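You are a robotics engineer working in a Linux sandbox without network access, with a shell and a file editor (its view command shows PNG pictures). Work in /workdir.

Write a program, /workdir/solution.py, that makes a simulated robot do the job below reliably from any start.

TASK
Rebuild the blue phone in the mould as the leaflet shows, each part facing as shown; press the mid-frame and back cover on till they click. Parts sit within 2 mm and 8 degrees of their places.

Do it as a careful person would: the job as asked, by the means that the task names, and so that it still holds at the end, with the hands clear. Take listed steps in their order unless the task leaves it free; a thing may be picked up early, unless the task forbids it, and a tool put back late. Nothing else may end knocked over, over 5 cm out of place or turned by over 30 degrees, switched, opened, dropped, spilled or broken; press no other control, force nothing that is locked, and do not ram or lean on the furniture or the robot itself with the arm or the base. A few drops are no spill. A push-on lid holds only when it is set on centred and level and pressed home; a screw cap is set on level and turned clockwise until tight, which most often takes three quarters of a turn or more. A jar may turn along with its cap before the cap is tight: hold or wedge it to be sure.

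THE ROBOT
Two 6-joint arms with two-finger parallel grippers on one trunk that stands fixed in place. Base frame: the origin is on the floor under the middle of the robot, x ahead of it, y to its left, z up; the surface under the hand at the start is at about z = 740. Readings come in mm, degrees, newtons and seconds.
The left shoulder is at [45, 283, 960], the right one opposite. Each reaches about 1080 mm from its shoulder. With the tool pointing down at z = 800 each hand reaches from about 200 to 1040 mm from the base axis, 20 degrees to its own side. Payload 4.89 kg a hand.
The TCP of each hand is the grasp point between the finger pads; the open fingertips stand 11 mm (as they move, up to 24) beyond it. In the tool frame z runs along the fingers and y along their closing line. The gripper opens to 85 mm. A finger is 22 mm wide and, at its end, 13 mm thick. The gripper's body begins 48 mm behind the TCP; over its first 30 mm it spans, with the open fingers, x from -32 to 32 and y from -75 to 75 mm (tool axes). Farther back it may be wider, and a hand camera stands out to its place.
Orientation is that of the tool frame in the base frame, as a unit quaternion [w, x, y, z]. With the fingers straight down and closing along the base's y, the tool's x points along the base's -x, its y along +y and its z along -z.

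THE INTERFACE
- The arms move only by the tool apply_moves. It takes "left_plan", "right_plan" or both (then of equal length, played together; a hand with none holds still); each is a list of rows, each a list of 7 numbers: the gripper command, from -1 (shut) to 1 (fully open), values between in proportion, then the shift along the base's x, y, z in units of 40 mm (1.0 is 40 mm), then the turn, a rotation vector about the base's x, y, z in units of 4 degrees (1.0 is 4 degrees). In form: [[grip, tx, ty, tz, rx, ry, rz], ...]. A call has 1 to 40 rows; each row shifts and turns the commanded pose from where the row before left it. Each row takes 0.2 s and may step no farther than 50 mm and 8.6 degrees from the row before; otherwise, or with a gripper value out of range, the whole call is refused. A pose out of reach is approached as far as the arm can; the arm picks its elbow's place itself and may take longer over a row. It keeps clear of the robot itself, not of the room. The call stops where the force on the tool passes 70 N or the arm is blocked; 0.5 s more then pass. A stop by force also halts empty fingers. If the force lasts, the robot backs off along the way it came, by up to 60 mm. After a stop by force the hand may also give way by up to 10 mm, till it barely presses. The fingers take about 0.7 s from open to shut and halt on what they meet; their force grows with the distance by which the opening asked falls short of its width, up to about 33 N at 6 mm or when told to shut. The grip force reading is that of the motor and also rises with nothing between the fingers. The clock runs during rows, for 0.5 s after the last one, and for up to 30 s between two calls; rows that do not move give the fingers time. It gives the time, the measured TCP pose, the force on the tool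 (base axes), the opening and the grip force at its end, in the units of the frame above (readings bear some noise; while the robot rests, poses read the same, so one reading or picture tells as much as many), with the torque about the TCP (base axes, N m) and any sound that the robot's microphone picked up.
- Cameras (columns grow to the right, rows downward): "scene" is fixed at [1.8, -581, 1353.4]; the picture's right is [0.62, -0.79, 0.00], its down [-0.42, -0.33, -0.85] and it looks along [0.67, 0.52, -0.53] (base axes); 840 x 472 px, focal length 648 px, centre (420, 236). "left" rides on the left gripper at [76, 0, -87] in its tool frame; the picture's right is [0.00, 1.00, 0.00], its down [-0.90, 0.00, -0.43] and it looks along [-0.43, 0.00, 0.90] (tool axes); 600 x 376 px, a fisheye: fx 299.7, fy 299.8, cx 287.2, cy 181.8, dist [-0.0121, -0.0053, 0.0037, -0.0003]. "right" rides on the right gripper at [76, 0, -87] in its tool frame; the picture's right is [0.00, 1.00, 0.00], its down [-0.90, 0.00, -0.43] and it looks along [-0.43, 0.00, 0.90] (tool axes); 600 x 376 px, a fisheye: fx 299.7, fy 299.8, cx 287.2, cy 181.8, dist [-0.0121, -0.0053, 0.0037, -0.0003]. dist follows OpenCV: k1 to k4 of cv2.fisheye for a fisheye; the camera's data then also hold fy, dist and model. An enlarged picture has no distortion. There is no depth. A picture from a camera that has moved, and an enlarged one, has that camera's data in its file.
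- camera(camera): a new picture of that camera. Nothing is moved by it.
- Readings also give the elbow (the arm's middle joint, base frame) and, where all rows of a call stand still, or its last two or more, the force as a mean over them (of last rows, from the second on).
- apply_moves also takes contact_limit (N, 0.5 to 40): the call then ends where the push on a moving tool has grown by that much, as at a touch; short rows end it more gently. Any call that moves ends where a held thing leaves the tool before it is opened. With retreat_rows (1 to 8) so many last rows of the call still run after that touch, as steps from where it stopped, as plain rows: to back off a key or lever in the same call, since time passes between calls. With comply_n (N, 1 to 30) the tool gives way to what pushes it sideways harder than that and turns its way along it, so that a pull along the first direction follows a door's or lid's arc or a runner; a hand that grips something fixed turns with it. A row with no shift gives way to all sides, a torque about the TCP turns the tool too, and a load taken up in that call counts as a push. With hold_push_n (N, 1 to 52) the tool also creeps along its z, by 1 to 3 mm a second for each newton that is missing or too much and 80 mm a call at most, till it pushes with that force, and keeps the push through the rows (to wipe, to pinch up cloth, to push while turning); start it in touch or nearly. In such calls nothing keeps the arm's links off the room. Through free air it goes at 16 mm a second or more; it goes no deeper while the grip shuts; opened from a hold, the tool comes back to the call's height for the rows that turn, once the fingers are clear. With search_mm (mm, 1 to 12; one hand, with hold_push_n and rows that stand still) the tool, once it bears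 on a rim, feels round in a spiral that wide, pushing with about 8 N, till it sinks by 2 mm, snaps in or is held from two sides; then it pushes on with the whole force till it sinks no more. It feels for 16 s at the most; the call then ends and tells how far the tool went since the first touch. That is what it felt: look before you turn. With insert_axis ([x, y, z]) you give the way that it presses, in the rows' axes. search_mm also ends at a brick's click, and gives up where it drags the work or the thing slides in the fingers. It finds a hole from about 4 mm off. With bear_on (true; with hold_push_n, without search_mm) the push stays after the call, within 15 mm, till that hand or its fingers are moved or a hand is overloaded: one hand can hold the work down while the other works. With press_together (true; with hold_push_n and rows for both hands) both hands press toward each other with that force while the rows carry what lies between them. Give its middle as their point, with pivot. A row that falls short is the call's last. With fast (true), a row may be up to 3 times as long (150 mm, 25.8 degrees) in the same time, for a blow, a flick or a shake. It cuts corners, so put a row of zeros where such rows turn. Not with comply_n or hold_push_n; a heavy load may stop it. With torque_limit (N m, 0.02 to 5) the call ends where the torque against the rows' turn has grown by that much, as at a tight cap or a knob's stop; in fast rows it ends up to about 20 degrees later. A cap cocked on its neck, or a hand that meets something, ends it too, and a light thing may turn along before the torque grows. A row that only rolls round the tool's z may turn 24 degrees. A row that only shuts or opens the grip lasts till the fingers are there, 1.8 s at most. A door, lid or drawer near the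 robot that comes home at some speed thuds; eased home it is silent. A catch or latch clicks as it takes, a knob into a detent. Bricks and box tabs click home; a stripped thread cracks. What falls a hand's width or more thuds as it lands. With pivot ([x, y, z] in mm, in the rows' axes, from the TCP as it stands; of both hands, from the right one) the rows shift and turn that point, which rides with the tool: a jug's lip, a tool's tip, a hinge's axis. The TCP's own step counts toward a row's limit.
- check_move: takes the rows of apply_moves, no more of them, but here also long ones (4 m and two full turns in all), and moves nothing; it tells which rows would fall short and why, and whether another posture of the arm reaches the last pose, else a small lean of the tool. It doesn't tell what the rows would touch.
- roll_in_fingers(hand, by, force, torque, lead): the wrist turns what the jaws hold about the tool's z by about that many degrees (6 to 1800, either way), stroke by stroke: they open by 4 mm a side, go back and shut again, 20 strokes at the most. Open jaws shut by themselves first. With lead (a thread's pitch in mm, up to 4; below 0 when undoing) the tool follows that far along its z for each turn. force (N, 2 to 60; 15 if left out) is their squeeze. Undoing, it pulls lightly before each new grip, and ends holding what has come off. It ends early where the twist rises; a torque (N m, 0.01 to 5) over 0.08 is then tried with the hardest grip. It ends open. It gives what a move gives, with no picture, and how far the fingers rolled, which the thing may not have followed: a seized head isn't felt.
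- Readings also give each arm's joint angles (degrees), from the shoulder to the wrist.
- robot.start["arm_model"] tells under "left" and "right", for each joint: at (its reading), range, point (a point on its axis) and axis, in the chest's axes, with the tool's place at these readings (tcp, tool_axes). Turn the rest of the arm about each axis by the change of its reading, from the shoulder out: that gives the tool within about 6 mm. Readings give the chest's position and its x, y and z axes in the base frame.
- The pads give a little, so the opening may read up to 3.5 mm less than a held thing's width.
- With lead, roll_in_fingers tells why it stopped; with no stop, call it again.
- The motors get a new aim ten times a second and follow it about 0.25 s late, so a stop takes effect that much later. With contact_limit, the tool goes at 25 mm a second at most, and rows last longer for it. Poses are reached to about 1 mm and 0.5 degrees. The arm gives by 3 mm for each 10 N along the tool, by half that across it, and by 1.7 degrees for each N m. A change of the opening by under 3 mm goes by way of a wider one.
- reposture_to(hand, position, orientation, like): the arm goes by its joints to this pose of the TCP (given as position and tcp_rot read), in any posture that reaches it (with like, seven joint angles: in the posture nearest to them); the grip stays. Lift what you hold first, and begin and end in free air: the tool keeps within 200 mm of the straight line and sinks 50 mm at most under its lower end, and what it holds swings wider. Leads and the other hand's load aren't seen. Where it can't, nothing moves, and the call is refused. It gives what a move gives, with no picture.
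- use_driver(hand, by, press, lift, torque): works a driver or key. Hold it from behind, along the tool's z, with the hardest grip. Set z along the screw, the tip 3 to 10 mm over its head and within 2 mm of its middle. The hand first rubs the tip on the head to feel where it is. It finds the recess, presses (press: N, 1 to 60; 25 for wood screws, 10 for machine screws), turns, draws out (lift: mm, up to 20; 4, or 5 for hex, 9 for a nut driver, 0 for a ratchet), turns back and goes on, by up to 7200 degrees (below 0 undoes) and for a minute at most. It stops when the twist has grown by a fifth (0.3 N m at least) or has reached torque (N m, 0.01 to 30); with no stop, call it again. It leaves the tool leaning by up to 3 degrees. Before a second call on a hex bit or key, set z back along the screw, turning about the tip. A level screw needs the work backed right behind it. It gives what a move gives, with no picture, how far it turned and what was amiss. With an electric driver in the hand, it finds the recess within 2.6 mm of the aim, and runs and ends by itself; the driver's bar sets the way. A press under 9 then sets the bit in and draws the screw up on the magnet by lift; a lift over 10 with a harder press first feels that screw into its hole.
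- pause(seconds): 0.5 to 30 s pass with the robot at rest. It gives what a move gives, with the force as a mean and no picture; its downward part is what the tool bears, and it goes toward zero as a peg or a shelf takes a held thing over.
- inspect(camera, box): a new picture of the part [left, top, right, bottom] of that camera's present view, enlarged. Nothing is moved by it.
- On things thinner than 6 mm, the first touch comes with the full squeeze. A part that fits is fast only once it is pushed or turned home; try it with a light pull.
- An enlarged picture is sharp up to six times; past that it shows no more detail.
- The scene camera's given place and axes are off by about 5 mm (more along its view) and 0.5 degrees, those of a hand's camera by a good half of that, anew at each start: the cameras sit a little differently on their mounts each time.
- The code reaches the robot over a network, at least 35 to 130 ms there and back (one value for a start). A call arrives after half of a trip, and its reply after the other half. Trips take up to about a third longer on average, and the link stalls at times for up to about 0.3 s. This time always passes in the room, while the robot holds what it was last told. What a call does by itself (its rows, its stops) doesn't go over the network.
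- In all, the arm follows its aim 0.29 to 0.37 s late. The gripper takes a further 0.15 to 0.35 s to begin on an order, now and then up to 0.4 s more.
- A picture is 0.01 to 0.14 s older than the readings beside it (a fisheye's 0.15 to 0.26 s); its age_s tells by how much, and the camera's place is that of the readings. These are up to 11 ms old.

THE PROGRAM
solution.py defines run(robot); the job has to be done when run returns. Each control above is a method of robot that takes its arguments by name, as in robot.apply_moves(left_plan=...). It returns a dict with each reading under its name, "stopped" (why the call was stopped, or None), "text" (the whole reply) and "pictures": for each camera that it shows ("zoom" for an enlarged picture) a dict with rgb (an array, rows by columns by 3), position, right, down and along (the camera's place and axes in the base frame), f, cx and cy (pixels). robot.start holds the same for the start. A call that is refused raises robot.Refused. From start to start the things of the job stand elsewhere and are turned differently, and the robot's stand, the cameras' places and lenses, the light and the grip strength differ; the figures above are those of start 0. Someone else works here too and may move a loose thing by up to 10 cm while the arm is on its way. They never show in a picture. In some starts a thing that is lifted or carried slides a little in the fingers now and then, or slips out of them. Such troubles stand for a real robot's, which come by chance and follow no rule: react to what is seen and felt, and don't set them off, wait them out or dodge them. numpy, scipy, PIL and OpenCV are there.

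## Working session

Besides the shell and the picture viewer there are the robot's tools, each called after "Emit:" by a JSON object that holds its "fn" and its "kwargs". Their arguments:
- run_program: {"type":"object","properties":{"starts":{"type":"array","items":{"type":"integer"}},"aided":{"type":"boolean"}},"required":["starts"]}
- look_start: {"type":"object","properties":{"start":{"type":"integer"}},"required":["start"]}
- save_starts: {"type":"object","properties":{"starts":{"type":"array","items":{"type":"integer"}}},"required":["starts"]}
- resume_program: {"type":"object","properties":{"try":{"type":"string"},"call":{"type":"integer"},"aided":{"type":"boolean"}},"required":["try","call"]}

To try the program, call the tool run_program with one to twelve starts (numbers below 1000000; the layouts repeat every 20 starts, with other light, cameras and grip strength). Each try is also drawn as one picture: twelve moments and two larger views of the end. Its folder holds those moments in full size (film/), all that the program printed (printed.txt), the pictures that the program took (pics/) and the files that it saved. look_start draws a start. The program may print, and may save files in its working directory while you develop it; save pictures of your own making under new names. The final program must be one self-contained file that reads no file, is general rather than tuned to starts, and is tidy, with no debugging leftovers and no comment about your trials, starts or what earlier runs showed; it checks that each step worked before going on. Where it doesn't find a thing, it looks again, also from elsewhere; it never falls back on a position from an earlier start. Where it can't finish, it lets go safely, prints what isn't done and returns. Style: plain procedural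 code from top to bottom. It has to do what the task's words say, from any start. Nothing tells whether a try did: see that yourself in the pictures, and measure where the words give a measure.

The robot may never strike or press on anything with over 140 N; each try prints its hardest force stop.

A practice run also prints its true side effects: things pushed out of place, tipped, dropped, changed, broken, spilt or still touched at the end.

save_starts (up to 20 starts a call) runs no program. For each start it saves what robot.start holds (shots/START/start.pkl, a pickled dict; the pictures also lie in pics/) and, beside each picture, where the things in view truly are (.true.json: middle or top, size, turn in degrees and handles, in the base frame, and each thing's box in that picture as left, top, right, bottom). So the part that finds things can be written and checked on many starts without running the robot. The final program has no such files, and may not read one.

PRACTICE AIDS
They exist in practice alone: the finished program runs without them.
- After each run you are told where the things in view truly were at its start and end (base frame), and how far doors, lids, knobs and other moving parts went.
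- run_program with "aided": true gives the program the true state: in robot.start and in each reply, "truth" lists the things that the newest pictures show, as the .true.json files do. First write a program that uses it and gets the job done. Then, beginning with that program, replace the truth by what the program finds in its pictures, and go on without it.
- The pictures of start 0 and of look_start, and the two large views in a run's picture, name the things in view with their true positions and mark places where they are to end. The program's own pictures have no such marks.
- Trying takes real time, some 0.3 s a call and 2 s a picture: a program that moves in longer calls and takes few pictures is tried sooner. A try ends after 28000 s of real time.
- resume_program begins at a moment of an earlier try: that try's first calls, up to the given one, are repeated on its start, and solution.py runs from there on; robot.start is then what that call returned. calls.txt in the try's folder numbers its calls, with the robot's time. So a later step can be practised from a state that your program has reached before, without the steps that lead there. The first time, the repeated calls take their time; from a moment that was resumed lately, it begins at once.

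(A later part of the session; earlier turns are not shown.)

```bash
cd /workdir; cp good_037.py solution.py; cp -r src src_push; cat src_037/a_geometry.py src_037/b_models.py src_037/d_motion.py
```

```text
"""Rebuilds the blue phone in its mould.

Every thing is modelled as a few coloured prisms. The hand cameras find it by matching drawings of that model and
measure it by fitting the model's edges. Lengths are in mm, angles in degrees, poses are 4 x 4 matrices.
"""
from functools import lru_cache
from types import SimpleNamespace

import cv2
import numpy as np
from numpy.linalg import inv, norm
from scipy.ndimage import gaussian_filter1d
from scipy.optimize import least_squares
from scipy.spatial.transform import Rotation


# ---------------------------------------------------------------- geometry

def pose(shift=(0, 0, 0), turn=(0, 0, 0)):
    matrix = np.eye(4)
    matrix[:3, :3] = Rotation.from_rotvec(turn, degrees=True).as_matrix()
    matrix[:3, 3] = shift
    return matrix


def pose_of(six):
    return pose(six[:3], six[3:])


def six_of(matrix):
    return np.r_[matrix[:3, 3], Rotation.from_matrix(matrix[:3, :3]).as_rotvec(degrees=True)]


def carry(matrix, points):
    return np.asarray(points, float) @ matrix[:3, :3].T + matrix[:3, 3]


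def tilt_of(matrix):
    return np.degrees(np.arccos(np.clip(matrix[2, 2], -1, 1)))


def yaw_of(matrix):
    """Turn about z, read from the y axis so that it serves for parts and for a hand that points down."""
    return np.degrees(np.arctan2(-matrix[0, 1], matrix[1, 1]))


def wrap(angle, period=360):
    return (angle + period / 2) % period - period / 2


def swing(start, end):
    """The shortest turn that takes one direction to another."""
    axis = np.cross(start, end)
    angle = np.degrees(np.arctan2(norm(axis), np.dot(start, end)))
    return pose(turn=angle * (axis / norm(axis) if norm(axis) > 1e-9 else np.array([1., 0, 0])))


def rectangle(x, y, width, length, radius=0):
    angles = np.radians([0, 45, 90] if radius else [45])
    corners = []
    for k, (sx, sy) in enumerate([(1, 1), (-1, 1), (-1, -1), (1, -1)]):
        centre = np.array([x + sx * (width / 2 - radius), y + sy * (length / 2 - radius)])
        corners.append(centre + radius * np.c_[np.cos(angles + k * np.pi / 2), np.sin(angles + k * np.pi / 2)])
    return np.vstack(corners)


def circle(x, y, diameter):
    angles = np.arange(16) * np.pi / 8
    return np.c_[x + diameter / 2 * np.cos(angles), y + diameter / 2 * np.sin(angles)]


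def prism(outline, bottom, top, colour=(0, 0, 0), side=None, sharp=True):
    side = 0.6 * np.array(colour) if side is None else side
    return SimpleNamespace(outline=np.array(outline, float), bottom=bottom, top=top, colour=colour, side=side,
                           sharp=sharp)


def patch(outline, height, colour, sharp=True):
    return prism(outline, height, height + 0.03, colour, colour, sharp)


def solid(prisms, spacing=1.0):
    """Faces for casting rays, and sample points along the edges, of a body made of convex prisms."""
    faces, colours, first, points, tangents, corners = [], [], [], [], [], []
    for piece in prisms:
        sides = np.roll(piece.outline, -1, 0) - piece.outline
        lengths = norm(sides, axis=1)
        outward = np.c_[sides[:, 1], -sides[:, 0]] / lengths[:, None]
        first.append(len(faces))
        faces += [(0, 0, 1, piece.top), (0, 0, -1, -piece.bottom)]
        faces += [(*normal, 0, normal @ corner) for normal, corner in zip(outward, piece.outline)]
        colours += [piece.colour, 0.6 * np.array(piece.colour)] + [piece.side] * len(sides)
        for height in [piece.top, piece.bottom] if piece.top - piece.bottom > 0.1 else [piece.top]:
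            for corner, side, length in zip(piece.outline, sides, lengths):
                count = int(length / spacing + 0.7) * piece.sharp
                corners.append((*corner, height))
                points += [(*(corner + side * (i + 0.5) / count), height) for i in range(count)]
                tangents += [(*(side / length), 0)] * count
    faces, corners = np.array(faces, np.float32), np.array(corners)
    middle = (corners.min(0) + corners.max(0)) / 2
    return SimpleNamespace(prisms=prisms, faces=faces, colours=np.array(colours, np.float32), first=np.array(first),
                           owner=np.searchsorted(first, np.arange(len(faces)), 'right') - 1,
                           points=np.array(points), tangents=np.array(tangents), corners=corners, middle=middle,
                           size=np.ptp(corners, axis=0), radius=norm(corners - middle, axis=1).max())


def cast(body, eye, rays, up=(0, 0, 1)):
    """How far each ray goes until it meets the body (inf for a miss), and the colour that it meets, lit from up."""
    light = (1.5 + (body.faces[:, :3] @ up).clip(0)) / (1.5 + body.faces[:, 2].clip(0))
    slope = rays.astype(np.float32) @ body.faces[:, :3].T
    slope[slope == 0] = 1e-9
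    reach = (body.faces[:, 3] - body.faces[:, :3] @ eye.astype(np.float32)) / slope
    entry = np.where(slope < 0, reach, -np.inf)
    enters = np.maximum.reduceat(entry, body.first, axis=1)
    leaves = np.minimum.reduceat(np.where(slope > 0, reach, np.inf), body.first, axis=1)
    enters[(enters > leaves) | (enters < 0)] = np.inf
    face = np.where(body.owner == enters.argmin(1)[:, None], entry, -np.inf).argmax(1)
    return enters.min(1), np.float32(light[:, None] * body.colours)[face]


# ---------------------------------------------------------------- the things
# Each part has its origin in the middle of its underside, x to the right and y toward the mould's arrow.

BLACK, GREY, STEEL, WHITE = (52, 52, 54), (85, 86, 90), (190, 191, 194), (215, 215, 215)
GOLD, COPPER, ORANGE, RED, BLUE = (215, 185, 105), (195, 140, 100), (215, 100, 45), (195, 55, 50), (55, 68, 160)
PAD, FLOOR, RIM = 6.9, 3.05, 4.62
WALLS = [(-25.8, -25.8, -56.8, 56.8), (25.8, 25.8, -56.8, 56.8), (-25.8, 25.8, -56.8, -56.8), (-25.8, 25.8, 56.8, 56.8),
         (-25.8, 25.8, 41.8, 41.8), (-25.8, 25.8, 13.4, 13.4), (-25.8, 23, -38.6, -38.6), (-23, -23, -38.6, 13.4),
         (23, 23, -38.6, 13.4), (-14.8, -14.8, 41.8, 56.8), (-8.5, -8.5, 45.8, 56.8), (8.5, 8.5, 45.8, 56.8),
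         (-8.5, 8.5, 45.8, 45.8), (11.8, 11.8, 42.8, 56.8), (11.8, 25.8, 42.8, 42.8), (-8.8, -8.8, -56.8, -38.6),
         (13.8, 13.8, -56.8, -38.6), (13.8, 25.8, -44.8, -44.8)]
CORNERS = [(1, 1), (-1, 1), (-1, -1), (1, -1)]

BODIES = {
    'mould': solid(
        [prism(rectangle(0, 0, 94, 170, 5), -9, 0, STEEL, sharp=False),
         prism(rectangle(0, 0, 46, 112, 3.3), 0, PAD, ORANGE),
         patch([(10.92, 68.07), (0, 81.9), (-10.92, 68.07)], 0, RED)]
        + [prism(arm, bottom, top, BLACK, BLACK) for sx, sy in CORNERS
           for thick, bottom, top in ((4.92, 0, 7.5), (2.63, 7.5, 9.2))
           for arm in (rectangle(30.9 * sx, (53.7 + thick / 4) * sy, thick, 16.4 + thick / 2),
                       rectangle((22.7 + thick / 4) * sx, 61.9 * sy, 16.4 + thick / 2, thick))], 3),
    'screen frame': solid(
        [prism(rectangle(0, 0, 56, 118, 4.7), 0, FLOOR, STEEL, BLACK), patch(rectangle(0, -12, 30, 34), FLOOR, GREY),
         patch(rectangle(8, 24, 12, 16), FLOOR, (230, 150, 75))]
        + [prism(rectangle((x0 + x1) / 2, (y0 + y1) / 2, x1 - x0 + 1.1, y1 - y0 + 1.1), FLOOR, RIM, BLACK, BLACK)
           for x0, x1, y0, y1 in WALLS], 3),
    'logic board': solid(
        [prism(rectangle(0, 0, 49.6, 26.4, 1), 0, 0.9, (45, 75, 122)),
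         prism(rectangle(-11.57, 0.14, 21.5, 20.6), 0.9, 3.9, STEEL),
         prism(rectangle(14.48, 5.17, 14.9, 11.9), 0.9, 3.5, COPPER),
         prism(rectangle(14.49, -8.39, 12.1, 5.1), 0.9, 3.3, GOLD, BLACK)], 1.5),
    'camera': solid(
        [prism(rectangle(0, 0, 11.85, 11.85, 0.8), 1.2, 4.1, (68, 68, 70), (125, 125, 120)),
         prism(rectangle(0, 0, 11.85, 11.85, 0.8), 0, 1.2, (225, 130, 50), (85, 58, 38)),
         patch(rectangle(-5.35, 0, 1.1, 10.8), 4.1, (155, 153, 148), sharp=False),
         patch(rectangle(0, -5.35, 10.8, 1.1), 4.1, (155, 153, 148), sharp=False),
         prism(circle(0, 0, 7.9), 4.1, 5.3, (45, 45, 46), (45, 45, 46), sharp=False),
         prism(circle(0, 0, 7.2), 5.3, 5.7, (110, 113, 116), (45, 45, 46)),
         patch(circle(0, 0, 5.6), 5.7, (64, 64, 66)), patch(circle(0, 0, 2.2), 5.73, (66, 72, 112), sharp=False)], 0.6),
    'earpiece': solid(
        [prism(rectangle(0, 0, 14.67, 8.63, 1.3), 0, 3.5, STEEL), patch(rectangle(0, 0, 10, 4, 1.8), 3.5, BLACK)], 0.6),
    'jack': solid(
        [prism(rectangle(0, -1.55, 8.9, 9.85, 0.5), 0, 4.2, BLACK), prism(rectangle(0, 4.9, 9, 3.1), 0, 1, BLACK),
         prism(rectangle(0, 4.9, 3.4, 3.1), 1, 3.8, (140, 140, 140))]
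        + [patch(rectangle(x, -4.08, 1.84, 4.02), 4.2, GOLD) for x in (-2.8, 0, 2.8)], 0.6),
    'motor': solid(
        [prism(circle(0, 0, 9.67), 0, 3.5, (200, 160, 75), (155, 120, 50)), patch(circle(0, 0, 7.25), 3.5, RED)], 0.6),
    'port board': solid(
        [prism(rectangle(0, 0, 20.6, 16.2, 0.8), 0, 0.9, (55, 122, 68)),
         prism(rectangle(0, -4.42, 8.57, 7.02), 0.9, 3.73, STEEL),
         prism(rectangle(0, 5.39, 11.03, 3.03), 0.9, 2.54, GOLD, BLACK)], 0.7),
    'speaker': solid(
        [prism(rectangle(0, 0, 14.64, 15.86, 1.3), 0, 4.4, BLACK), patch(circle(0, 0, 11.2), 4.4, WHITE),
         patch(circle(0, 0, 6.4), 4.43, (88, 92, 102))], 0.7),
    'battery': solid(
        [prism(rectangle(0, 0, 43.65, 49.45, 1), 0, 4.2, (62, 62, 64)),
         patch(rectangle(0, 21.2, 43.1, 7.04), 4.2, (215, 175, 35)),
         patch(rectangle(13.08, 22.18, 9, 3.47), 4.23, COPPER),
         patch(rectangle(-6.29, -16.57, 21.84, 8.41), 4.2, (170, 170, 170))], 1.5),
    'mid-frame': solid(
        [prism(rectangle(0, 0, 56, 118, 4.1), 0, 5.85, (62, 62, 62)),
         patch(rectangle(-0.19, -4.49, 44.2, 85.3, 1.5), 5.85, STEEL),
         patch(rectangle(-4.69, 41.58, 25.2, 9.1, 1.5), 5.85, STEEL),
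         patch(rectangle(11.81, 27.03, 11.85, 13.87, 1), 5.88, GREY),
         patch(rectangle(-4.17, 14, 10.78, 8.79), 5.88, BLACK)], 3),
    'back cover': solid(
        [prism(rectangle(0, 0, 59.2, 121.2, 5), 0, 7.1, BLUE, BLUE),
         prism(rectangle(0, 0, 56.6, 118.6, 3.7), 7.1, 8.4, BLUE, BLUE),
         patch(rectangle(18.13, 49.03, 15, 15, 3), 8.4, BLACK), patch(circle(5.44, 51.73, 4.1), 8.4, (225, 222, 195)),
         patch(circle(18.3, 49.2, 9.2), 8.43, GREY), patch(circle(18.3, 49.2, 7), 8.46, (35, 35, 38))]
        + [patch(rectangle(-21.9 + 2.42 * k, -48.65, 1, 5.3), 8.4, (25, 28, 45)) for k in range(5)], 2),
}

# What is fixed to the bench, in the mould's axes: x, y, width, length and top. The mould's plate is at height 0.
BENCH_HEIGHT, TABLE, BENCH_EDGE, BENCH_SIDE, LEAFLET_FOOT = 740, -9, -182, 316, 178
FIXTURES = [(0, 0, 98, 170, 0), (-168, 5.5, 178, 296, -6), (169, 5.5, 178, 217, -6),
            (-122.5, 123.5, 63, 7, 2), (-122.5, 39.3, 64.5, 7, 2), (-213.4, -26.1, 60, 7, 2), (-122.5, -28.4, 45, 7, 2),
            (-213.4, -110.2, 60, 7, 2), (-122.5, -107.8, 45, 7, 2), (-213.5, 77.2, 32, 38, 2), (135.5, 70.6, 38, 20, 2),
            (215.2, 70.6, 9, 9, 2), (112.2, 5.2, 7, 10, 2), (168, 5.2, 11, 7, 2), (224.2, 5.2, 7, 7, 2),
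            (130.2, -60, 15, 12, 2), (200, -60, 12, 13, 2), (440, -79, 120, 122, 67), (-450, 80, 124, 150, 25)]

# The leaflet: where each part goes on the screen frame, in order.
SEATS = {'logic board': (0, 27.6, FLOOR), 'camera': (18.8, 49.8, FLOOR), 'earpiece': (0, 51.3, FLOOR),
         'jack': (-20.3, 49.3, FLOOR), 'motor': (19.8, -50.8, FLOOR), 'port board': (2.5, -47.7, FLOOR),
         'speaker': (-17.3, -47.7, FLOOR), 'battery': (0, -12.6, FLOOR), 'mid-frame': (0, 0, 3.65),
         'back cover': (0, 0, 3.05)}
ORDER, PRESSED = ['screen frame', *SEATS], ['mid-frame', 'back cover']
SYMMETRY = {'earpiece': 180, 'speaker': 180, 'motor': 15}

# How far over its underside the fingertips best hold a part, and how far over its seat it may first come to rest.
GRIP_HEIGHTS = {'logic board': -1, 'port board': -1, 'battery': 0.5, 'mid-frame': 1.2, 'back cover': 2.2}
REST_HEIGHTS = {'screen frame': 0.6, 'mid-frame': 2.4, 'back cover': 3}


# ---------------------------------------------------------------- the hands
# A hand's aim is the pose that it was last sent to, which is closer to the truth than a single reading.

DOWN = pose(turn=(0, 180, 0))
WRIST_RANGE, CLEAR_HEIGHT = 165, 105
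world = SimpleNamespace()


class Trouble(Exception):
    """A step can't be finished."""


def reading(side):
    w, x, y, z = world.reply[side + '_tcp_rot']
    return pose(world.reply[side + '_position'], Rotation.from_quat([x, y, z, w]).as_rotvec(degrees=True))


def new_hand(side):
    lens = world.reply['pictures'][side]
    axes = Rotation.from_matrix(np.c_[lens['right'], lens['down'], lens['along']]).as_rotvec(degrees=True)
    opening = world.reply[side + '_opening']
    return SimpleNamespace(side=side, sign=1 if side == 'left' else -1, aim=reading(side), asked=min(opening, 85),
                           opening=opening, lens=lens, mount=inv(reading(side)) @ pose(lens['position'], axes))


def tip_length(opening):
    """How far the fingertips stand beyond the TCP."""
    return np.sqrt(57.15 ** 2 - (opening / 2 - 5.4) ** 2) - 32.5


def upright(position, yaw):
    return pose(position, (0, 0, yaw)) @ DOWN


def easy_yaw(hand, position):
    """The yaw at which the wrist is in the middle of its range."""
    x, y = position[0] - 60, position[1] - 420 * hand.sign
    return np.degrees(np.arctan2(y, x) + hand.sign * np.arcsin(min(1, 127 / np.hypot(x, y))))


def wrist_turn(hand, tool):
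    return wrap(yaw_of(tool) - easy_yaw(hand, tool[:3, 3]))


def line(hand, start, end, stride):
    """Poses along a straight line, turning the way that keeps the wrist within its range."""
    yaws = [easy_yaw(hand, tool[:3, 3]) + wrist_turn(hand, tool) for tool in (start, end)]
    leans = [six_of(pose(turn=(0, 0, -yaw)) @ tool @ DOWN)[3:] for yaw, tool in zip(yaws, (start, end))]
    turn = abs(yaws[1] - yaws[0]) + norm(leans[1] - leans[0])
    count = int(max(norm(end[:3, 3] - start[:3, 3]) / stride, turn / 8) + 0.999)
    steps = [np.linspace(*ends, count + 1)[1:] for ends in ((start[:3, 3], end[:3, 3]), yaws, leans)]
    return [pose(position, (0, 0, yaw)) @ pose(turn=lean) @ DOWN for position, yaw, lean in zip(*steps)]


def path_through(hand, poses, stride):
    return [hand.aim] + [tool for ends in zip([hand.aim, *poses], poses) for tool in line(hand, *ends, stride)]


def play(hand, rows, **options):
    """Runs rows with the present grip, and gives the reason if they were stopped."""
    grip = np.clip(hand.asked / 42.5 - 1, -1, 1)
    for first in range(0, len(rows), 40):
        plan = [[float(grip), *map(float, row)] for row in rows[first:first + 40]]
        world.reply = world.robot.apply_moves(**{hand.side + '_plan': plan}, **options)
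        world.sounds += str(world.reply.get('heard') or '')
        if world.reply['stopped']:
            break
    hand.opening = world.reply[hand.side + '_opening']
    return world.reply['stopped']


def move(hand, *poses, stride=45, rest=1, **options):
    """Goes through the poses in turn, and gives the reason if it was stopped on the way."""
    path = path_through(hand, poses, stride)
    rows = [[*(after - before)[:3, 3] / 40, *six_of(after @ inv(before))[3:] / 4]
            for before, after in zip(path, path[1:])]
    stopped = play(hand, rows + [[0] * 6] * rest, **options)
    error = six_of(inv(poses[-1]) @ reading(hand.side))
    astray = stopped or norm(error[:3]) > 4 or norm(error[3:]) > 1.5
    hand.aim = reading(hand.side) if astray else poses[-1] @ pose_of(0.15 * error)
    return stopped


def set_opening(hand, opening):
    hand.asked = opening
    play(hand, [[0] * 6] * 3)


def touch(hand, goal, stride=1.0):
    """Goes gently toward a pose until something is met, and gives the distance by which it fell short."""
    way = goal[:3, 3] - hand.aim[:3, 3]
    way /= norm(way)
    if not move(hand, goal, stride=stride, rest=2, contact_limit=3):
        return 0
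    short = max(0.01, (goal[:3, 3] - hand.aim[:3, 3]) @ way)
    hand.aim = pose(-short * way) @ goal
    return short


def back_off(hand, distance):
    return move(hand, hand.aim @ pose((0, 0, -distance)), stride=10)


def raised(place, rise):
    return pose((0, 0, rise)) @ place


def turning_points(start, end):
    """The poses between which the hand turns, well away from the leaflet."""
    return [pose(-max(0, on_bench(tool[:3, 3])[1] - 110) * world.mould[:3, 1]) @ tool for tool in (start, end)]


def travel(hand, goal):
    """Goes up, across and down."""
    above = [raised(tool, max(0, world.mould[2, 3] + CLEAR_HEIGHT - tool[2, 3])) for tool in (hand.aim, goal)]
    return move(hand, above[0], *turning_points(*above), above[1], goal, rest=2)


def on_bench(points):
    """Points of the base frame in the mould's axes."""
    return carry(inv(world.mould), points)


def rest_pose(hand):
    return upright((450, 600 * hand.sign, 1050), 0)


def change_hands():
    travel(world.hand, rest_pose(world.hand))
    world.hand, world.idle = world.idle, world.hand


def hand_for(point):
    if point[1] * world.hand.sign < -110:
        change_hands()
    return world.hand


def square_yaw(hand, point):
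    """The easiest yaw that is square to the mould."""
    return easy_yaw(hand, point) + wrap(yaw_of(world.mould) - easy_yaw(hand, point), 90)


def finger_bodies(hand):
    """The fingers as they hide things from the camera, with some margin."""
    shape = [(-0.15, -0.3), (8.5, -0.3), (18, 14), (42, 65), (-0.15, 65)]
    finger = solid([prism(shape, -12, 12)], 100)
    lying = np.array([[0, 0, -1, 0], [1, 0, 0, hand.opening / 2], [0, -1, 0, tip_length(hand.opening)], [0, 0, 0, 1]])
    return [(finger, hand.aim @ pose(turn=(0, 0, half)) @ lying) for half in (0, 180)]


def look(hand, point, radius):
    """An enlarged view of what lies within radius of a point."""
    camera, lens = hand.aim @ hand.mount, hand.lens
    toward = carry(inv(camera), point)
    matrix = np.array([[lens['f'], 0, lens['cx']], [0, lens['fy'], lens['cy']], [0, 0, 1]])
    centre = cv2.fisheye.projectPoints(toward.reshape(1, 1, 3), np.zeros(3), np.zeros(3), matrix,
                                       np.array(lens['dist'], float))[0].ravel()
    size = np.array(lens['rgb'].shape[1::-1])
    half = int(np.clip(lens['f'] * np.arctan(radius / norm(toward)), 48, size[1] / 2))
    u, v = np.clip(centre, half, size - half).astype(int).tolist()
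    zoom = world.robot.inspect(camera=hand.side, box=[u - half, v - half, u + half, v + half])['pictures']['zoom']
    smooth, centre = cv2.GaussianBlur(np.float32(zoom['rgb']), (0, 0), 0.8), np.array([zoom['cx'], zoom['cy']]) - 0.5
    return SimpleNamespace(rgb=zoom['rgb'], smooth=smooth, f=zoom['f'], centre=centre, camera=camera, play=0.9,
                           fingers=finger_bodies(hand))


def viewpoint(hand, point, yaw, distance, slant):
    """The pose of the hand, pointing down, whose camera sees a point at this distance and slant."""
    tool = upright(point, yaw)
    camera = distance * np.array([np.sin(np.radians(slant)), 0, -np.cos(np.radians(slant))])
    return tool @ pose(camera - hand.mount[:3, 3])


def view_from(hand, point, radius, yaw, distance, slant):
    hand.asked = 85
    travel(hand, viewpoint(hand, point, yaw, distance, slant))
    return look(hand, point, radius)


def close_views(point, radius, attempt):
    """Two views of a point from well apart and from above the leaflet's slope; from elsewhere at the next attempt."""
    hand, distance = hand_for(point), 205 + radius / 2 + 1.6 * max(0, on_bench(point)[1] - LEAFLET_FOOT)
    turns = np.array((60, -60) if wrist_turn(hand, hand.aim) > 0 else (-60, 60)) + wrap(50 * attempt, 150)
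    return [view_from(hand, point, radius, easy_yaw(hand, point) + turn, distance, 25) for turn in turns]
```

```bash
cd /workdir; cat src_037/e_plan.py
```

```text
# ---------------------------------------------------------------- planning
# Heights are mapped in the mould's axes. A grasp is the pose of the point between the fingertips.

MAP_CORNER, MAP_SHAPE, CELLS = np.array([-560, -340]), (1400, 2240), 2
GAP, TIPPING_TILT = 2.5, 100


def is_small(name):
    return BODIES[name].radius < 15


def is_large(name):
    return BODIES[name].radius > 50


def centre_of(name):
    return carry(world.parts[name], BODIES[name].middle)


def others(name, among=None):
    return {other: place for other, place in world.parts.items() if other != name and (among is None or other in among)}


def seat_of(name):
    """Where a part belongs."""
    if name == 'screen frame':
        return raised(world.mould, PAD)
    return world.parts['screen frame'] @ pose(SEATS[name])


def nearest_seat(name, place):
    """The seat, turned as far toward a pose as the part's symmetry allows."""
    turn = yaw_of(inv(seat_of(name)) @ place)
    return seat_of(name) @ pose(turn=(0, 0, turn - wrap(turn, SYMMETRY.get(name, 360))))


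def deviation(name, place, target):
    """How far a part's corners are from those of a target pose: at most sideways, and their heights over it."""
    corners = hull_points(name)
    errors = carry(inv(target) @ place, corners) - corners
    return norm(errors[:, :2], axis=1).max(), errors[:, 2]


def off_seat(name):
    return deviation(name, world.parts[name], nearest_seat(name, world.parts[name]))[0]


def cells_of(points):
    return np.clip(np.rint((points[..., :2] - MAP_CORNER) * CELLS), 0, np.array(MAP_SHAPE[::-1]) - 1).astype(np.int32)


def paint(heights, piece, place):
    corners = carry(place, [(*corner, z) for corner in piece.outline for z in (piece.bottom, piece.top)])
    cells = cells_of(corners)
    low, high = cells.min(0), cells.max(0) + 1
    inside = cv2.fillConvexPoly(np.zeros((high - low)[::-1], np.uint8), cv2.convexHull(cells - low), 1) > 0
    top = np.full(inside.shape, corners[:, 2].max())
    if abs(place[2, 2]) > 0.5:
        origin = carry(place, (0, 0, piece.top if place[2, 2] > 0 else piece.bottom))
        spots = np.dstack(np.meshgrid(*map(np.arange, low, high))) / CELLS + MAP_CORNER
        top = np.minimum(top, origin[2] - (spots - origin[:2]) @ place[:2, 2] / place[2, 2])
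    window = heights[low[1]:high[1], low[0]:high[0]]
    window[inside] = np.maximum(window, top)[inside]


def height_map(parts):
    heights = np.full(MAP_SHAPE, TABLE, np.float32)
    heights[:(BENCH_EDGE - MAP_CORNER[1]) * CELLS] = -100
    for piece in [prism(rectangle(*fixture[:4]), TABLE, fixture[4]) for fixture in FIXTURES] + BODIES['mould'].prisms:
        paint(heights, piece, np.eye(4))
    for name, place in parts.items():
        for piece in BODIES[name].prisms:
            paint(heights, piece, inv(world.mould) @ place)
    return heights


def widened(heights, margin):
    return cv2.dilate(heights, np.ones((int(2 * margin * CELLS) + 1,) * 2, np.uint8))


def clearance(heights, points):
    """How high points of the base frame are above the map."""
    local = on_bench(points)
    cells = cells_of(local)
    return local[..., 2] - heights[cells[..., 1], cells[..., 0]]


def hand_points(width):
    """Points under the fingers, as they go between this width and GAP more a side, and under the rest of the hand."""
    outward = np.linspace(0, GAP + 13, 9)
    fingers = [(x, side * (width / 2 + y), -max(0, y - GAP - 7) / 4)
               for x in np.linspace(-11, 11, 11) for y in outward for side in (-1, 1)]
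    flanks = [(x, side * (width / 2 + y), z)
              for x in (-11, 11) for y in outward[::2] for z in (-3, -6, -10, -15) for side in (-1, 1)]
    links = [(x, side * (width / 2 + 32), -40) for x in (-20, 20) for side in (-1, 1)]
    body = [(x, y, -54) for x in (-32, 0, 32) for y in (-75, -40, 0, 40, 75)]
    camera = [(x, y, -75) for x in (60, 105) for y in (-28, 28)]
    wrist = [(x, y, z) for z, across in ((-160, 110), (-280, 220)) for x, y in circle(0, 0, across)[::2]]
    return np.array(fingers + flanks + links + body + camera + wrist)


def leaflet_overlap(points, part):
    """How far points reach to where the leaflet may lean: behind a part, or between it and the middle of the bench."""
    (x, y, z), (aside, ahead, _) = on_bench(points).T, on_bench(part)
    depth = y - LEAFLET_FOOT - 0.7 * (z - TABLE)
    behind = depth.max() - max(0, ahead + 10 - LEAFLET_FOOT) if ahead < LEAFLET_FOOT + 35 else 0
    beside = np.minimum(depth, abs(aside) - 15 - x * np.sign(aside)).max() if abs(aside) > 130 else 0
    return max(0, behind, beside)


def hull_points(name):
    """Points along the edges of the shape that the fingers meet."""
    body = BODIES[name]
    outline = body.prisms[0].outline if name == 'motor' else rectangle(0, 0, *body.size[:2], 0.3)
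    return solid([prism(outline, 0, min(body.size[2], max(4.0, body.prisms[0].top)))], 1).points


def leading(flags):
    """How many flags are set before the first that isn't."""
    return np.argmin(np.r_[flags, False])


def grasp_frames(name, plain):
    """Axes for a hand that closes across the part: plain ones, or those that are skewed or pitched against it."""
    yaws = range(0, 360, 15 if name == 'motor' else 90)
    turns = [(yaw, pitch) for yaw in yaws for pitch in range(-165, 181, 15) if plain == (pitch == 0)]
    if is_small(name) and not plain:
        turns += [(yaw, 0) for yaw in range(0, 360, 15) if yaw not in yaws]
    centre = world.parts[name] @ pose(BODIES[name].middle)
    frames = [(pitch, centre @ pose(turn=(0, 0, yaw)) @ DOWN @ pose(turn=(0, pitch, 0))) for yaw, pitch in turns]
    return [(pitch, frame) for pitch, frame in frames if tilt_of(frame @ DOWN) < 63]


def grasps(name, plain):
    """Grasps in each of those frames, slid along the pads and as deep as there is room and need."""
    around = {other: place for other, place in others(name).items()
              if (name, other) != ('back cover', 'mid-frame') or other not in world.placed}
    points, heights = carry(world.parts[name], hull_points(name)), height_map(around)
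    tight, roomy = widened(heights, 1), widened(heights, 2.5)
    rises = GRIP_HEIGHTS.get(name, 0) + np.arange(0, 10, 0.5)
    found = []
    for pitch, frame in grasp_frames(name, plain):
        local = carry(inv(frame), points)
        longest, rounding = abs(local[:, 0]).max() + 7, 3 * abs(np.sin(np.radians(pitch))) * (name == 'motor')
        for slide in np.linspace(-longest, longest, 2 * int(longest / (1.5 if is_small(name) else 3)) + 1):
            under, near = (local[abs(local[:, 0] - slide) < half] for half in (10, 12.5))
            if len(under) < 6 or np.ptp(near[:, 1]) > 76:
                continue
            width = np.ptp(near[:, 1])
            sides = [under[abs(under[:, 1] - end) < 0.6] for end in (under[:, 1].min(), under[:, 1].max())]
            deepest = frame @ pose((slide, near[:, 1].min() + width / 2, under[:, 2].max()))
            swept = carry(deepest, hand_points(width)) - rises[:, None, None] * deepest[:3, 2]
            free = clearance(tight, swept).min(1) > -0.4
            if not free[-1]:
                continue
            step = len(free) - leading(free[::-1])
            bite = under[:, 2].max() - max(0, rises[step]) - max(side[:, 2].min() for side in sides) - rounding
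            if bite > 0.9 and width - np.ptp(under[:, 1]) < 0.5:
                found.append(SimpleNamespace(
                    pose=deepest @ pose((0, 0, -rises[step])), width=width, pitch=pitch, slide=slide, rise=rises[step],
                    bite=bite, length=min(np.ptp(side[:, 0]) for side in sides),
                    grounded=clearance(heights, swept[step]).min() < 0.2,
                    cramp=np.clip(-0.4 - clearance(roomy, swept[step]).min(), 0, 2),
                    leaflet=leaflet_overlap(swept[step], frame[:3, 3])))
    return found


def release_height(name, fingers, heights):
    """How high over its seat a part is let go, so that neither it nor these points of the fingers touch anything."""
    return max(REST_HEIGHTS.get(name, RIM - FLOOR), -clearance(heights, fingers).min()) + 0.7


def greatest_lean(pitch):
    """How far the hand can lean near the bench, which is less where that brings its camera down."""
    return 55 if pitch > 0 else 28


def tried(tips):
    """About how many grasps or drags have already failed near this pose."""
    return sum(np.exp(-norm(six_of(inv(tips) @ failed) / [4, 4, 4, 20, 20, 20])) for failed in world.failed)


def best_grasp(hand, name, to_seat, plain):
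    """The best grasp. Its seat is where the part can go straight away, or None if it has to be laid down first.

    One camera can't tell how deep a small part sits in the fingers, so it goes to its seat only from a grasp in which
    its underside is flush with the fingertips, both having stood on the same ground.
    """
    place = world.parts[name]
    in_phone = widened(height_map(others(name, world.placed)), 1)
    options = [grasp for grasp in grasps(name, plain) if abs(wrist_turn(hand, grasp.pose)) < WRIST_RANGE]
    for grasp in options:
        grasp.flush = plain and tilt_of(place) < 0.01 and grasp.rise == 0 and grasp.grounded
        grasp.seat, onward = None, 12
        if to_seat and plain and abs(grasp.slide) < 40 and (grasp.flush or not is_small(name)):
            for turn in range(0, 360, SYMMETRY.get(name, 360)):
                seat = seat_of(name) @ pose(turn=(0, 0, turn))
                end = seat @ inv(place) @ grasp.pose
                drop = release_height(name, carry(end, hand_points(grasp.width)), in_phone)
                twist = abs(wrist_turn(hand, end))
                if twist < WRIST_RANGE and drop + twist / 150 < onward:
                    grasp.seat, onward = seat, drop + twist / 150
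        left_over = abs(grasp.pitch) - greatest_lean(grasp.pitch)
        grasp.cost = (onward + 3 * max(0, 3.4 - grasp.bite) + 0.3 * max(0, 9 - grasp.length) * (name != 'motor')
                      + 0.1 * abs(grasp.slide) + grasp.cramp + 0.2 * grasp.leaflet + 6 * tried(grasp.pose)
                      + abs(wrist_turn(hand, grasp.pose)) / 150 + tilt_of(grasp.pose @ DOWN) / 15
                      + max(0, left_over - 40) / 4 + 8 * (left_over > TIPPING_TILT)
                      + 0.15 * (9 - grasp.slide * np.sign(grasp.pitch)) * (abs(grasp.pitch) > 30) * is_small(name))
    return min(options, key=lambda grasp: grasp.cost, default=None)


def choose_grasp(hand, name, to_seat):
    options = [best_grasp(hand, name, to_seat, True)]
    if options[0] is None or options[0].cost > 16:
        options.append(best_grasp(hand, name, to_seat, False))
    return min(filter(None, options), key=lambda grasp: grasp.cost, default=None)


def inset(points, distance):
    """Points drawn in toward the upright line through their middle."""
    outward = (points - points.mean(0)) * [1, 1, 0]
    return points - distance * outward / (norm(outward, axis=1)[:, None] + 1e-9)


def fingerholds(hand, name):
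    """Poses in which the shut fingertips press on a part and on nothing else, each with a cost, the best first."""
    heights, around, centre = height_map(world.parts), height_map(others(name)), centre_of(name)
    own, tight = np.where(heights > around, heights, -100), widened(around, 1)
    offsets, fingers = np.mgrid[-18:19:2, -18:19:2, 0:1].reshape(3, -1).T, hand_points(-2 * GAP)
    options = []
    for yaw in range(0, 360, 15):
        tips = upright(centre, yaw)
        points = carry(tips, fingers) + offsets[:, None]
        gaps = clearance(own, points)
        rises = -gaps.min(1)
        room = clearance(tight, points).min(1) + rises
        contact = (gaps + rises[:, None] < 0.3).sum(1)
        for offset, rise, count in zip(*(values[room > 0.8] for values in (offsets, rises, contact))):
            if rise > 0 and abs(wrist_turn(hand, tips)) < WRIST_RANGE:
                place = pose(offset + (0, 0, rise)) @ tips
                cover = max(0, offset @ tips[:3, 0])
                options.append((6 / count + (norm(offset) + cover) / 10 + 6 * tried(place), place))
    return sorted(options, key=lambda option: option[0])


def choose_drag(hand, name, to_seat):
    """How the shut fingertips best drag a part by its top to where it can be grasped well."""
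    place, centre, heights = world.parts[name], centre_of(name), height_map(others(name))
    tight, ground = widened(heights, 1), -widened(-heights, 2 + BODIES[name].radius / 2.5)
    core = inset(carry(place, hull_points(name)), 1.5)
    core[:, 2] += 1 + np.clip(-clearance(heights, core), 0, 3)
    holds, options = fingerholds(hand, name)[:150], []
    for angle in np.radians(yaw_of(world.mould) + np.arange(0, 360, 30)):
        path = np.arange(1, 19)[:, None, None] * np.array([np.cos(angle), np.sin(angle), 0])
        falls = clearance(ground, centre + path[:, 0]) > clearance(ground, centre) + 3.5
        room = leading((clearance(heights, core + path).min(1) > 0) & ~falls)
        drags = []
        for cost, tips in holds:
            swept = carry(tips, hand_points(-2 * GAP)) + path
            distance = min(room, leading(clearance(tight, swept).min(1) > 0.5))
            if distance >= 4:
                drags.append(SimpleNamespace(pose=tips, shift=path[distance - 1, 0], turn=0,
                                             cost=cost - distance / 6 + 0.3 * leaflet_overlap(swept[-1], centre)))
        if drags:
            options.append(min(drags, key=lambda drag: drag.cost))
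            world.parts[name] = pose(options[-1].shift) @ place
            grasp = best_grasp(hand, name, to_seat, True)
            options[-1].cost += 7 + (grasp.cost if grasp else 40)
            world.parts[name] = place
    return min(options, key=lambda drag: drag.cost, default=None)


def choose_nudge(hand, name):
    """The drag that takes a part from the rim of its seat into it, or None."""
    holds, seat = fingerholds(hand, name), nearest_seat(name, world.parts[name])
    shift = (carry(seat, BODIES[name].middle) - centre_of(name)) * [1, 1, 0]
    turn = yaw_of(seat @ inv(world.parts[name]))
    return SimpleNamespace(pose=holds[0][1], shift=shift * (1 + 1 / (norm(shift) + 0.2)), turn=turn) if holds else None


def free_spot(name, turn):
    """A pose for a part, turned by a multiple of 90 from the mould, on a clear flat piece of the bench nearby."""
    heights = height_map({})
    heights[height_map({**others(name), 'mould': raised(world.mould, 1)}) > heights] = 100
    spots = np.mgrid[-320:321:5, (-120 if is_small(name) else -150):121:5].reshape(2, -1).T
    cells = tuple(cells_of(spots).T[::-1])
    cost = norm(spots - 0.7 * on_bench(centre_of(name))[:2], axis=1)
    for margin, weight in (25, 30 if is_small(name) else 1), (19, 20), (4, 100):
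        room = np.int32(CELLS * (BODIES[name].size[:2] + 2 * margin))
        kernel = np.ones(room if turn % 180 else room[::-1], np.uint8)
        ground = cv2.dilate(heights, kernel)[cells]
        cost += weight * (ground - cv2.erode(heights, kernel)[cells])
    cost += 100 * np.maximum(0, ground)
    return world.mould @ pose((*spots[cost.argmin()], ground[cost.argmin()]), (0, 0, turn))
```

```bash
cd /workdir; cat src_037/g_handle.py src_037/h_job.py
```

```text
# ---------------------------------------------------------------- handling
# A hold is the pose of a part in the tool's axes, and whether that is known well enough to seat the part.

SQUEEZE = 3


def holding(hand):
    return hand.opening > hand.asked + 1.4


def let_go(hand):
    set_opening(hand, hand.opening + 2 * GAP)
    back_off(hand, 30)


def watch(hand, name, hold, view, leeway):
    """Measures the held part anew. A small one that has slid by more than leeway is no longer known."""
    doubt = spread((1.5, 1.5, 0.02), (0.3, 0.3, 1 if name == 'motor' else 3)) if is_small(name) else spread(3, 6)
    found = refit([view], name, hand.aim @ hold.pose, doubt)
    place = inv(hand.aim) @ found.pose
    slid = is_small(name) and deviation(name, place, hold.pose)[0] > leeway
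    hold.known &= holding(hand) and found.support > 0.45 and not slid
    if hold.known:
        hold.pose = place


def hover(hand, name, tips, opening):
    """Brings the fingertips to just over a pose by a last look at a part, and gives the hand's pose for it or None."""
    body, tool = BODIES[name], tips @ pose((0, 0, -tip_length(opening - 2 * GAP)))
    hand.asked = opening
    if travel(hand, tool @ pose((0, 0, -35))) or touch(hand, tool @ pose((0, 0, -12 if opening else -30)), 4):
        return None
    doubt = spread((1.5, 1.5, 0.3), (0.5, 0.5, 2)) if is_small(name) else spread(1.5, 1.5)
    found = refit([look(hand, centre_of(name), body.radius + 10)], name, world.parts[name], doubt, blockers(name))
    shift = (found.pose @ inv(world.parts[name]) @ tips)[:3, 3] - tips[:3, 3]
    if found.support < 0.4 or norm(shift) > 4.5 or norm(six_of(inv(tool) @ hand.aim)[3:]) > 3:
        return None
    tool, world.parts[name] = pose(0.7 * shift) @ tool, pose(0.7 * shift) @ world.parts[name]
    return None if touch(hand, tool @ pose((0, 0, -8)), 5) else tool


def approach(hand, name, grasp):
    """Brings the open fingers round a part, and tells whether they got there."""
    tool, beyond = hover(hand, name, grasp.pose, grasp.width + 2 * GAP), 2.5 * grasp.grounded
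    if tool is None:
        return False
    short = touch(hand, tool @ pose((0, 0, beyond)))
    grasp.flush &= short > 0
    return short - beyond < min(2.2, grasp.bite)


def pick(hand, name, grasp):
    """Takes hold of a part and lifts it. Gives the hold, or None if the fingers didn't get it."""
    if approach(hand, name, grasp):
        for asked in grasp.width - SQUEEZE - np.array([0, 3.2, 6.4]):
            if not holding(hand):
                set_opening(hand, max(0, asked))
    if not holding(hand) or hand.opening > grasp.width + 3:
        if hand.asked < grasp.width:
            set_opening(hand, grasp.width + 2 * GAP)
        back_off(hand, 30)
        return None
    hold = SimpleNamespace(pose=inv(hand.aim) @ world.parts[name], known=grasp.flush or not is_small(name))
    if grasp.flush:
        hold.pose[2, 3] = tip_length(hand.opening)
    watch(hand, name, hold, look(hand, centre_of(name), BODIES[name].radius + 8), 4)
    move(hand, raised(hand.aim, 14), stride=7)
    if hold.known:
        watch(hand, name, hold, look(hand, (hand.aim @ hold.pose)[:3, 3], BODIES[name].radius + 8), 0.6)
    return hold


def take_to(hand, name, hold, goal):
    """Carries a held part slowly to a pose of the hand, low over all that lies on the way."""
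    heights = np.maximum(0, widened(height_map(others(name)), 25))
    fingers = hand_points(hand.opening) + (0, 0, tip_length(hand.opening))
    points = np.r_[fingers, carry(hold.pose, hull_points(name))]
    path = path_through(hand, [*turning_points(hand.aim, goal), goal], 15)
    path = [raised(tool, 7 - clearance(heights, carry(tool, points)).min()) for tool in path]
    return move(hand, *path, goal, stride=25, rest=2)


def lay_down(hand, name, hold):
    """Lays a held part on a free spot, as nearly face up and as nearly turned to its seat as the hand can."""
    pitch = np.degrees(np.arctan2(hold.pose[0, 2], -hold.pose[2, 2]))
    lean = pose(turn=(0, np.clip(pitch, -greatest_lean(-1), greatest_lean(1)), 0))
    fingers, options = hand_points(hand.opening) + (0, 0, tip_length(hand.opening)), []
    for turn in (0, 90, 180, 270):
        spot = free_spot(name, turn)
        tool = upright((0, 0, 0), yaw_of(spot @ inv(hold.pose))) @ lean
        corners = carry(tool @ hold.pose, hull_points(name))
        lowest = np.r_[corners, carry(tool, fingers)][:, 2].min()
        tool[:3, 3] = spot[:3, 3] - (*corners[:, :2].mean(0), lowest)
        reach = leaflet_overlap(carry(tool, fingers), spot[:3, 3])
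        twist = abs(wrist_turn(hand, tool))
        options.append((abs(wrap(turn)) / 2 + twist / 3 + 1000 * (twist > WRIST_RANGE - 10) + 20 * reach, tool))
    tool = min(options, key=lambda option: option[0])[1]
    take_to(hand, name, hold, raised(tool, 12))
    if holding(hand):
        touch(hand, raised(tool, -4), 1.5)


def bring_to_seat(hand, name, hold, seat):
    """Steers a held part by sight to just over its seat, and tells whether it is there."""
    base = 'mould' if is_large(name) else 'screen frame'
    home = world.mould if is_large(name) else world.parts[base]
    in_phone = widened(height_map(others(name, world.placed)), 1)
    if take_to(hand, name, hold, raised(seat @ inv(hold.pose), 12)):
        return False
    spare = 0
    for attempt in range(18):
        view = look(hand, seat[:3, 3], max(45, BODIES[name].radius + 12))
        watch(hand, name, hold, view, 0.6)
        tips = seat @ inv(hold.pose) @ pose((0, 0, tip_length(hand.opening)))
        height = release_height(name, carry(tips, hand_points(hand.opening)), in_phone) + spare
        found = refit([view], base, home, spread(1.2, 0.15), blockers(base, {name: hand.aim @ hold.pose}))
        if not hold.known or height > 8 or found.support < 0.3:
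            break
        target = raised(found.pose @ inv(home) @ seat, height)
        sideways, heights = deviation(name, hand.aim @ hold.pose, target)
        if sideways < 0.45 + 0.25 * is_large(name) + 0.035 * attempt and abs(heights.mean()) < 1:
            return True
        error = six_of(inv(hand.aim) @ target @ inv(hold.pose))
        goal = hand.aim @ pose_of(error * (1 if norm(error[:3]) > 2.5 else max(0.3, 1 / (attempt + 1))))
        spare += 0.6 * bool(move(hand, raised(goal, 3), goal, stride=3, rest=2, contact_limit=3))
    move(hand, raised(hand.aim, 20), stride=10)
    return False


def drag_part(hand, name, drag):
    world.failed += [drag.pose, pose(centre_of(name))]
    tool = hover(hand, name, drag.pose, 0)
    if tool is not None and touch(hand, raised(tool, -6)):
        motion = pose(centre_of(name) + drag.shift, (0, 0, drag.turn)) @ pose(-centre_of(name))
        move(hand, motion @ hand.aim, stride=2, hold_push_n=3)
        world.parts[name] = motion @ world.parts[name]
    back_off(hand, 30)


def transfer(hand, name, grasp):
    """Picks a part up and puts it down: in the grasp's seat if it can, else on a free spot. Tells if it was seated."""
    hold = pick(hand, name, grasp)
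    if hold is None:
        world.failed.append(grasp.pose)
        return False
    seated = hold.known and grasp.seat is not None and bring_to_seat(hand, name, hold, grasp.seat)
    if not seated and holding(hand):
        lay_down(hand, name, hold)
    place = hand.aim @ hold.pose
    world.parts[name] = grasp.seat if seated else raised(place, -clearance(height_map(others(name)), place[:3, 3]))
    let_go(hand)
    return seated


def move_part(name, to_seat):
    """Takes a part one step toward its seat, or toward a free spot.

    Tells whether it should now be in its seat. Otherwise the part has been looked for anew.
    """
    hand, drags = hand_for(centre_of(name)), tried(pose(centre_of(name)))
    nudge = choose_nudge(hand, name) if to_seat and name not in PRESSED and drags < 1.6 and off_seat(name) < 5 else None
    if nudge:
        drag_part(hand, name, nudge)
        world.parts[name] = nearest_seat(name, world.parts[name])
        return True
    grasp = choose_grasp(hand, name, to_seat)
    drag = choose_drag(hand, name, to_seat) if grasp is None or (grasp.cost > 7 and drags < 0.2) else None
    if drag and (grasp is None or drag.cost < grasp.cost):
        drag_part(hand, name, drag)
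    elif grasp is None:
        world.failed.append(pose(centre_of(name)))
    elif transfer(hand, name, grasp):
        return True
    find(name)
    return False


def clicked():
    return 'snap' in world.sounds or 'click' in world.sounds


def press(name):
    """Presses a part on until it clicks, in its middle, since a push near an end would lever the clips open."""
    hand, top = world.hand, carry(world.parts[name], (0, 0, BODIES[name].size[2]))
    tool = raised(upright(top, square_yaw(hand, top)), tip_length(0))
    hand.asked = 0
    travel(hand, raised(tool, 10))
    touch(hand, raised(tool, -4))
    for force in (10, 14, 20, 28):
        if not clicked():
            play(hand, [[0] * 6] * 6, hold_push_n=force)
    back_off(hand, 25)
    hand.aim = reading(hand.side)
    return clicked()


# ---------------------------------------------------------------- the job

ATTEMPTS = 20


def align(views, name, place):
    """Corrects the views' cameras by a thing whose pose is known."""
    for view in views:
        found = refit([view], name, place, spread(2, 0.2), blockers(name))
        if found.support > 0.35:
            view.camera, view.play = place @ inv(found.pose) @ view.camera, 0.1


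def misplaced(names, attempt):
    """Looks at parts in the phone, and gives the fits of those that aren't in their seats, by name."""
    radius = max(BODIES[name].radius for name in names)
    views = close_views(seat_of(names[0])[:3, 3] + (0, 0, 3), max(radius + 10, 35), attempt)
    align(views, *(('mould', world.mould) if is_large(names[0]) else ('screen frame', world.parts['screen frame'])))
    wrong = {}
    for name in names:
        found = refit(views, name, world.parts.get(name, seat_of(name)), spread(1.5, 4), blockers(name))
        seat = nearest_seat(name, found.pose)
        sideways, heights = deviation(name, found.pose, seat)
        seated = found.support > 0.4 and sideways < 1.6 and heights.max() < (5 if name in PRESSED else 1.2)
        if name == 'screen frame' and not seated:
            return {name: found}
        if name == 'screen frame':
            world.parts[name] = pose((*found.pose[:2, 3], seat[2, 3]), (0, 0, yaw_of(found.pose)))
            align(views, name, world.parts[name])
        elif seated:
            world.parts[name] = seat
        else:
            wrong[name] = found
    return wrong


def check_phone(names):
    """Takes the latest part that two looks show out of its seat off the list of placed ones.

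    The parts that ride in a displaced screen frame are forgotten until it is back in the mould.
    """
    for name in reversed(misplaced(sorted(names, key=ORDER.index), 0)):
        found = misplaced([name], 1).get(name)
        if found:
            world.placed.remove(name)
            for rider in world.placed if name == 'screen frame' else []:
                world.parts.pop(rider, None)
            if convincing(name, found, -0.2):
                world.parts[name] = found.pose
            else:
                find(name)
            return


def footprint(name):
    return cv2.convexHull(np.float32(carry(world.parts[name], hull_points(name))[:, :2]))


def in_the_way(name):
    """Whether a loose part lies on the mould or on another part."""
    x, y, z = on_bench(carry(world.parts[name], hull_points(name))).T
    below = [other for other in others(name) if centre_of(other)[2] < centre_of(name)[2]]
    return (((abs(x) < 48) & (abs(y) < 80) & (z > 1)).any()
            or any(cv2.intersectConvexConvex(footprint(name), footprint(other))[0] > 20 for other in below))


def put_aside(name):
    for _ in range(ATTEMPTS):
        if not in_the_way(name):
            return
        move_part(name, False)
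    raise Trouble(f'the {name} could not be put aside')


def prepare():
    """Finds the mould and the parts, calibrates both hands and clears the mould."""
    move(world.idle, rest_pose(world.idle))
    world.mould = find_mould(world.hand)
    calibrate(world.hand)
    change_hands()
    calibrate(world.hand)
    survey = wide_views(carry(world.mould, TILES[::world.hand.sign]), 0)
    for name in sorted(ORDER, key=lambda name: -BODIES[name].radius):
        find(name, survey)
    for name in sorted(ORDER, key=lambda name: -centre_of(name)[2]):
        put_aside(name)
    gauge_fingertips(world.hand)
    change_hands()
    gauge_fingertips(world.hand)


def assemble():
    attempts = dict.fromkeys(ORDER, 0)
    while len(world.placed) < len(ORDER):
        name = next(name for name in ORDER if name not in world.placed)
        attempts[name] += 1
        if attempts[name] > ATTEMPTS:
            raise Trouble(f'the {name} could not be seated')
        world.sounds, on_phone = '', 'screen frame' in world.placed and in_the_way(name)
        if move_part(name, True) or name in PRESSED and off_seat(name) < 1.6:
            world.placed.append(name)
            check_phone([name] if name in PRESSED else world.placed)
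        elif on_phone and name not in PRESSED:
            check_phone(['screen frame'])
        if name in PRESSED and name in world.placed and not press(name):
            world.placed.remove(name)
            put_aside(name)
            if name == 'mid-frame':
                check_phone(world.placed)
    if 'pop' in world.sounds:
        del world.placed[-len(PRESSED):]
        raise Trouble('a clip has popped open')


def clear_hands():
    """Sets down what the working hand may still hold, and takes the hand away."""
    hand = world.hand
    if holding(hand):
        touch(hand, raised(hand.aim, -80), 2)
        let_go(hand)
    hand.asked = min(85, max(hand.asked, hand.opening))
    move(hand, raised(hand.aim, max(0, BENCH_HEIGHT + 200 - hand.aim[2, 3])), rest_pose(hand))


def run(robot):
    world.robot, world.reply = robot, robot.start
    world.parts, world.placed, world.failed, world.sounds = {}, [], [], ''
    world.hand, world.idle = new_hand('left'), new_hand('right')
    try:
        prepare()
        assemble()
        print('The phone is rebuilt.')
    except (Trouble, robot.Refused) as trouble:
        print(f'Stopped: {trouble}. Not done:', ', '.join(name for name in ORDER if name not in world.placed))
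    clear_hands()
```

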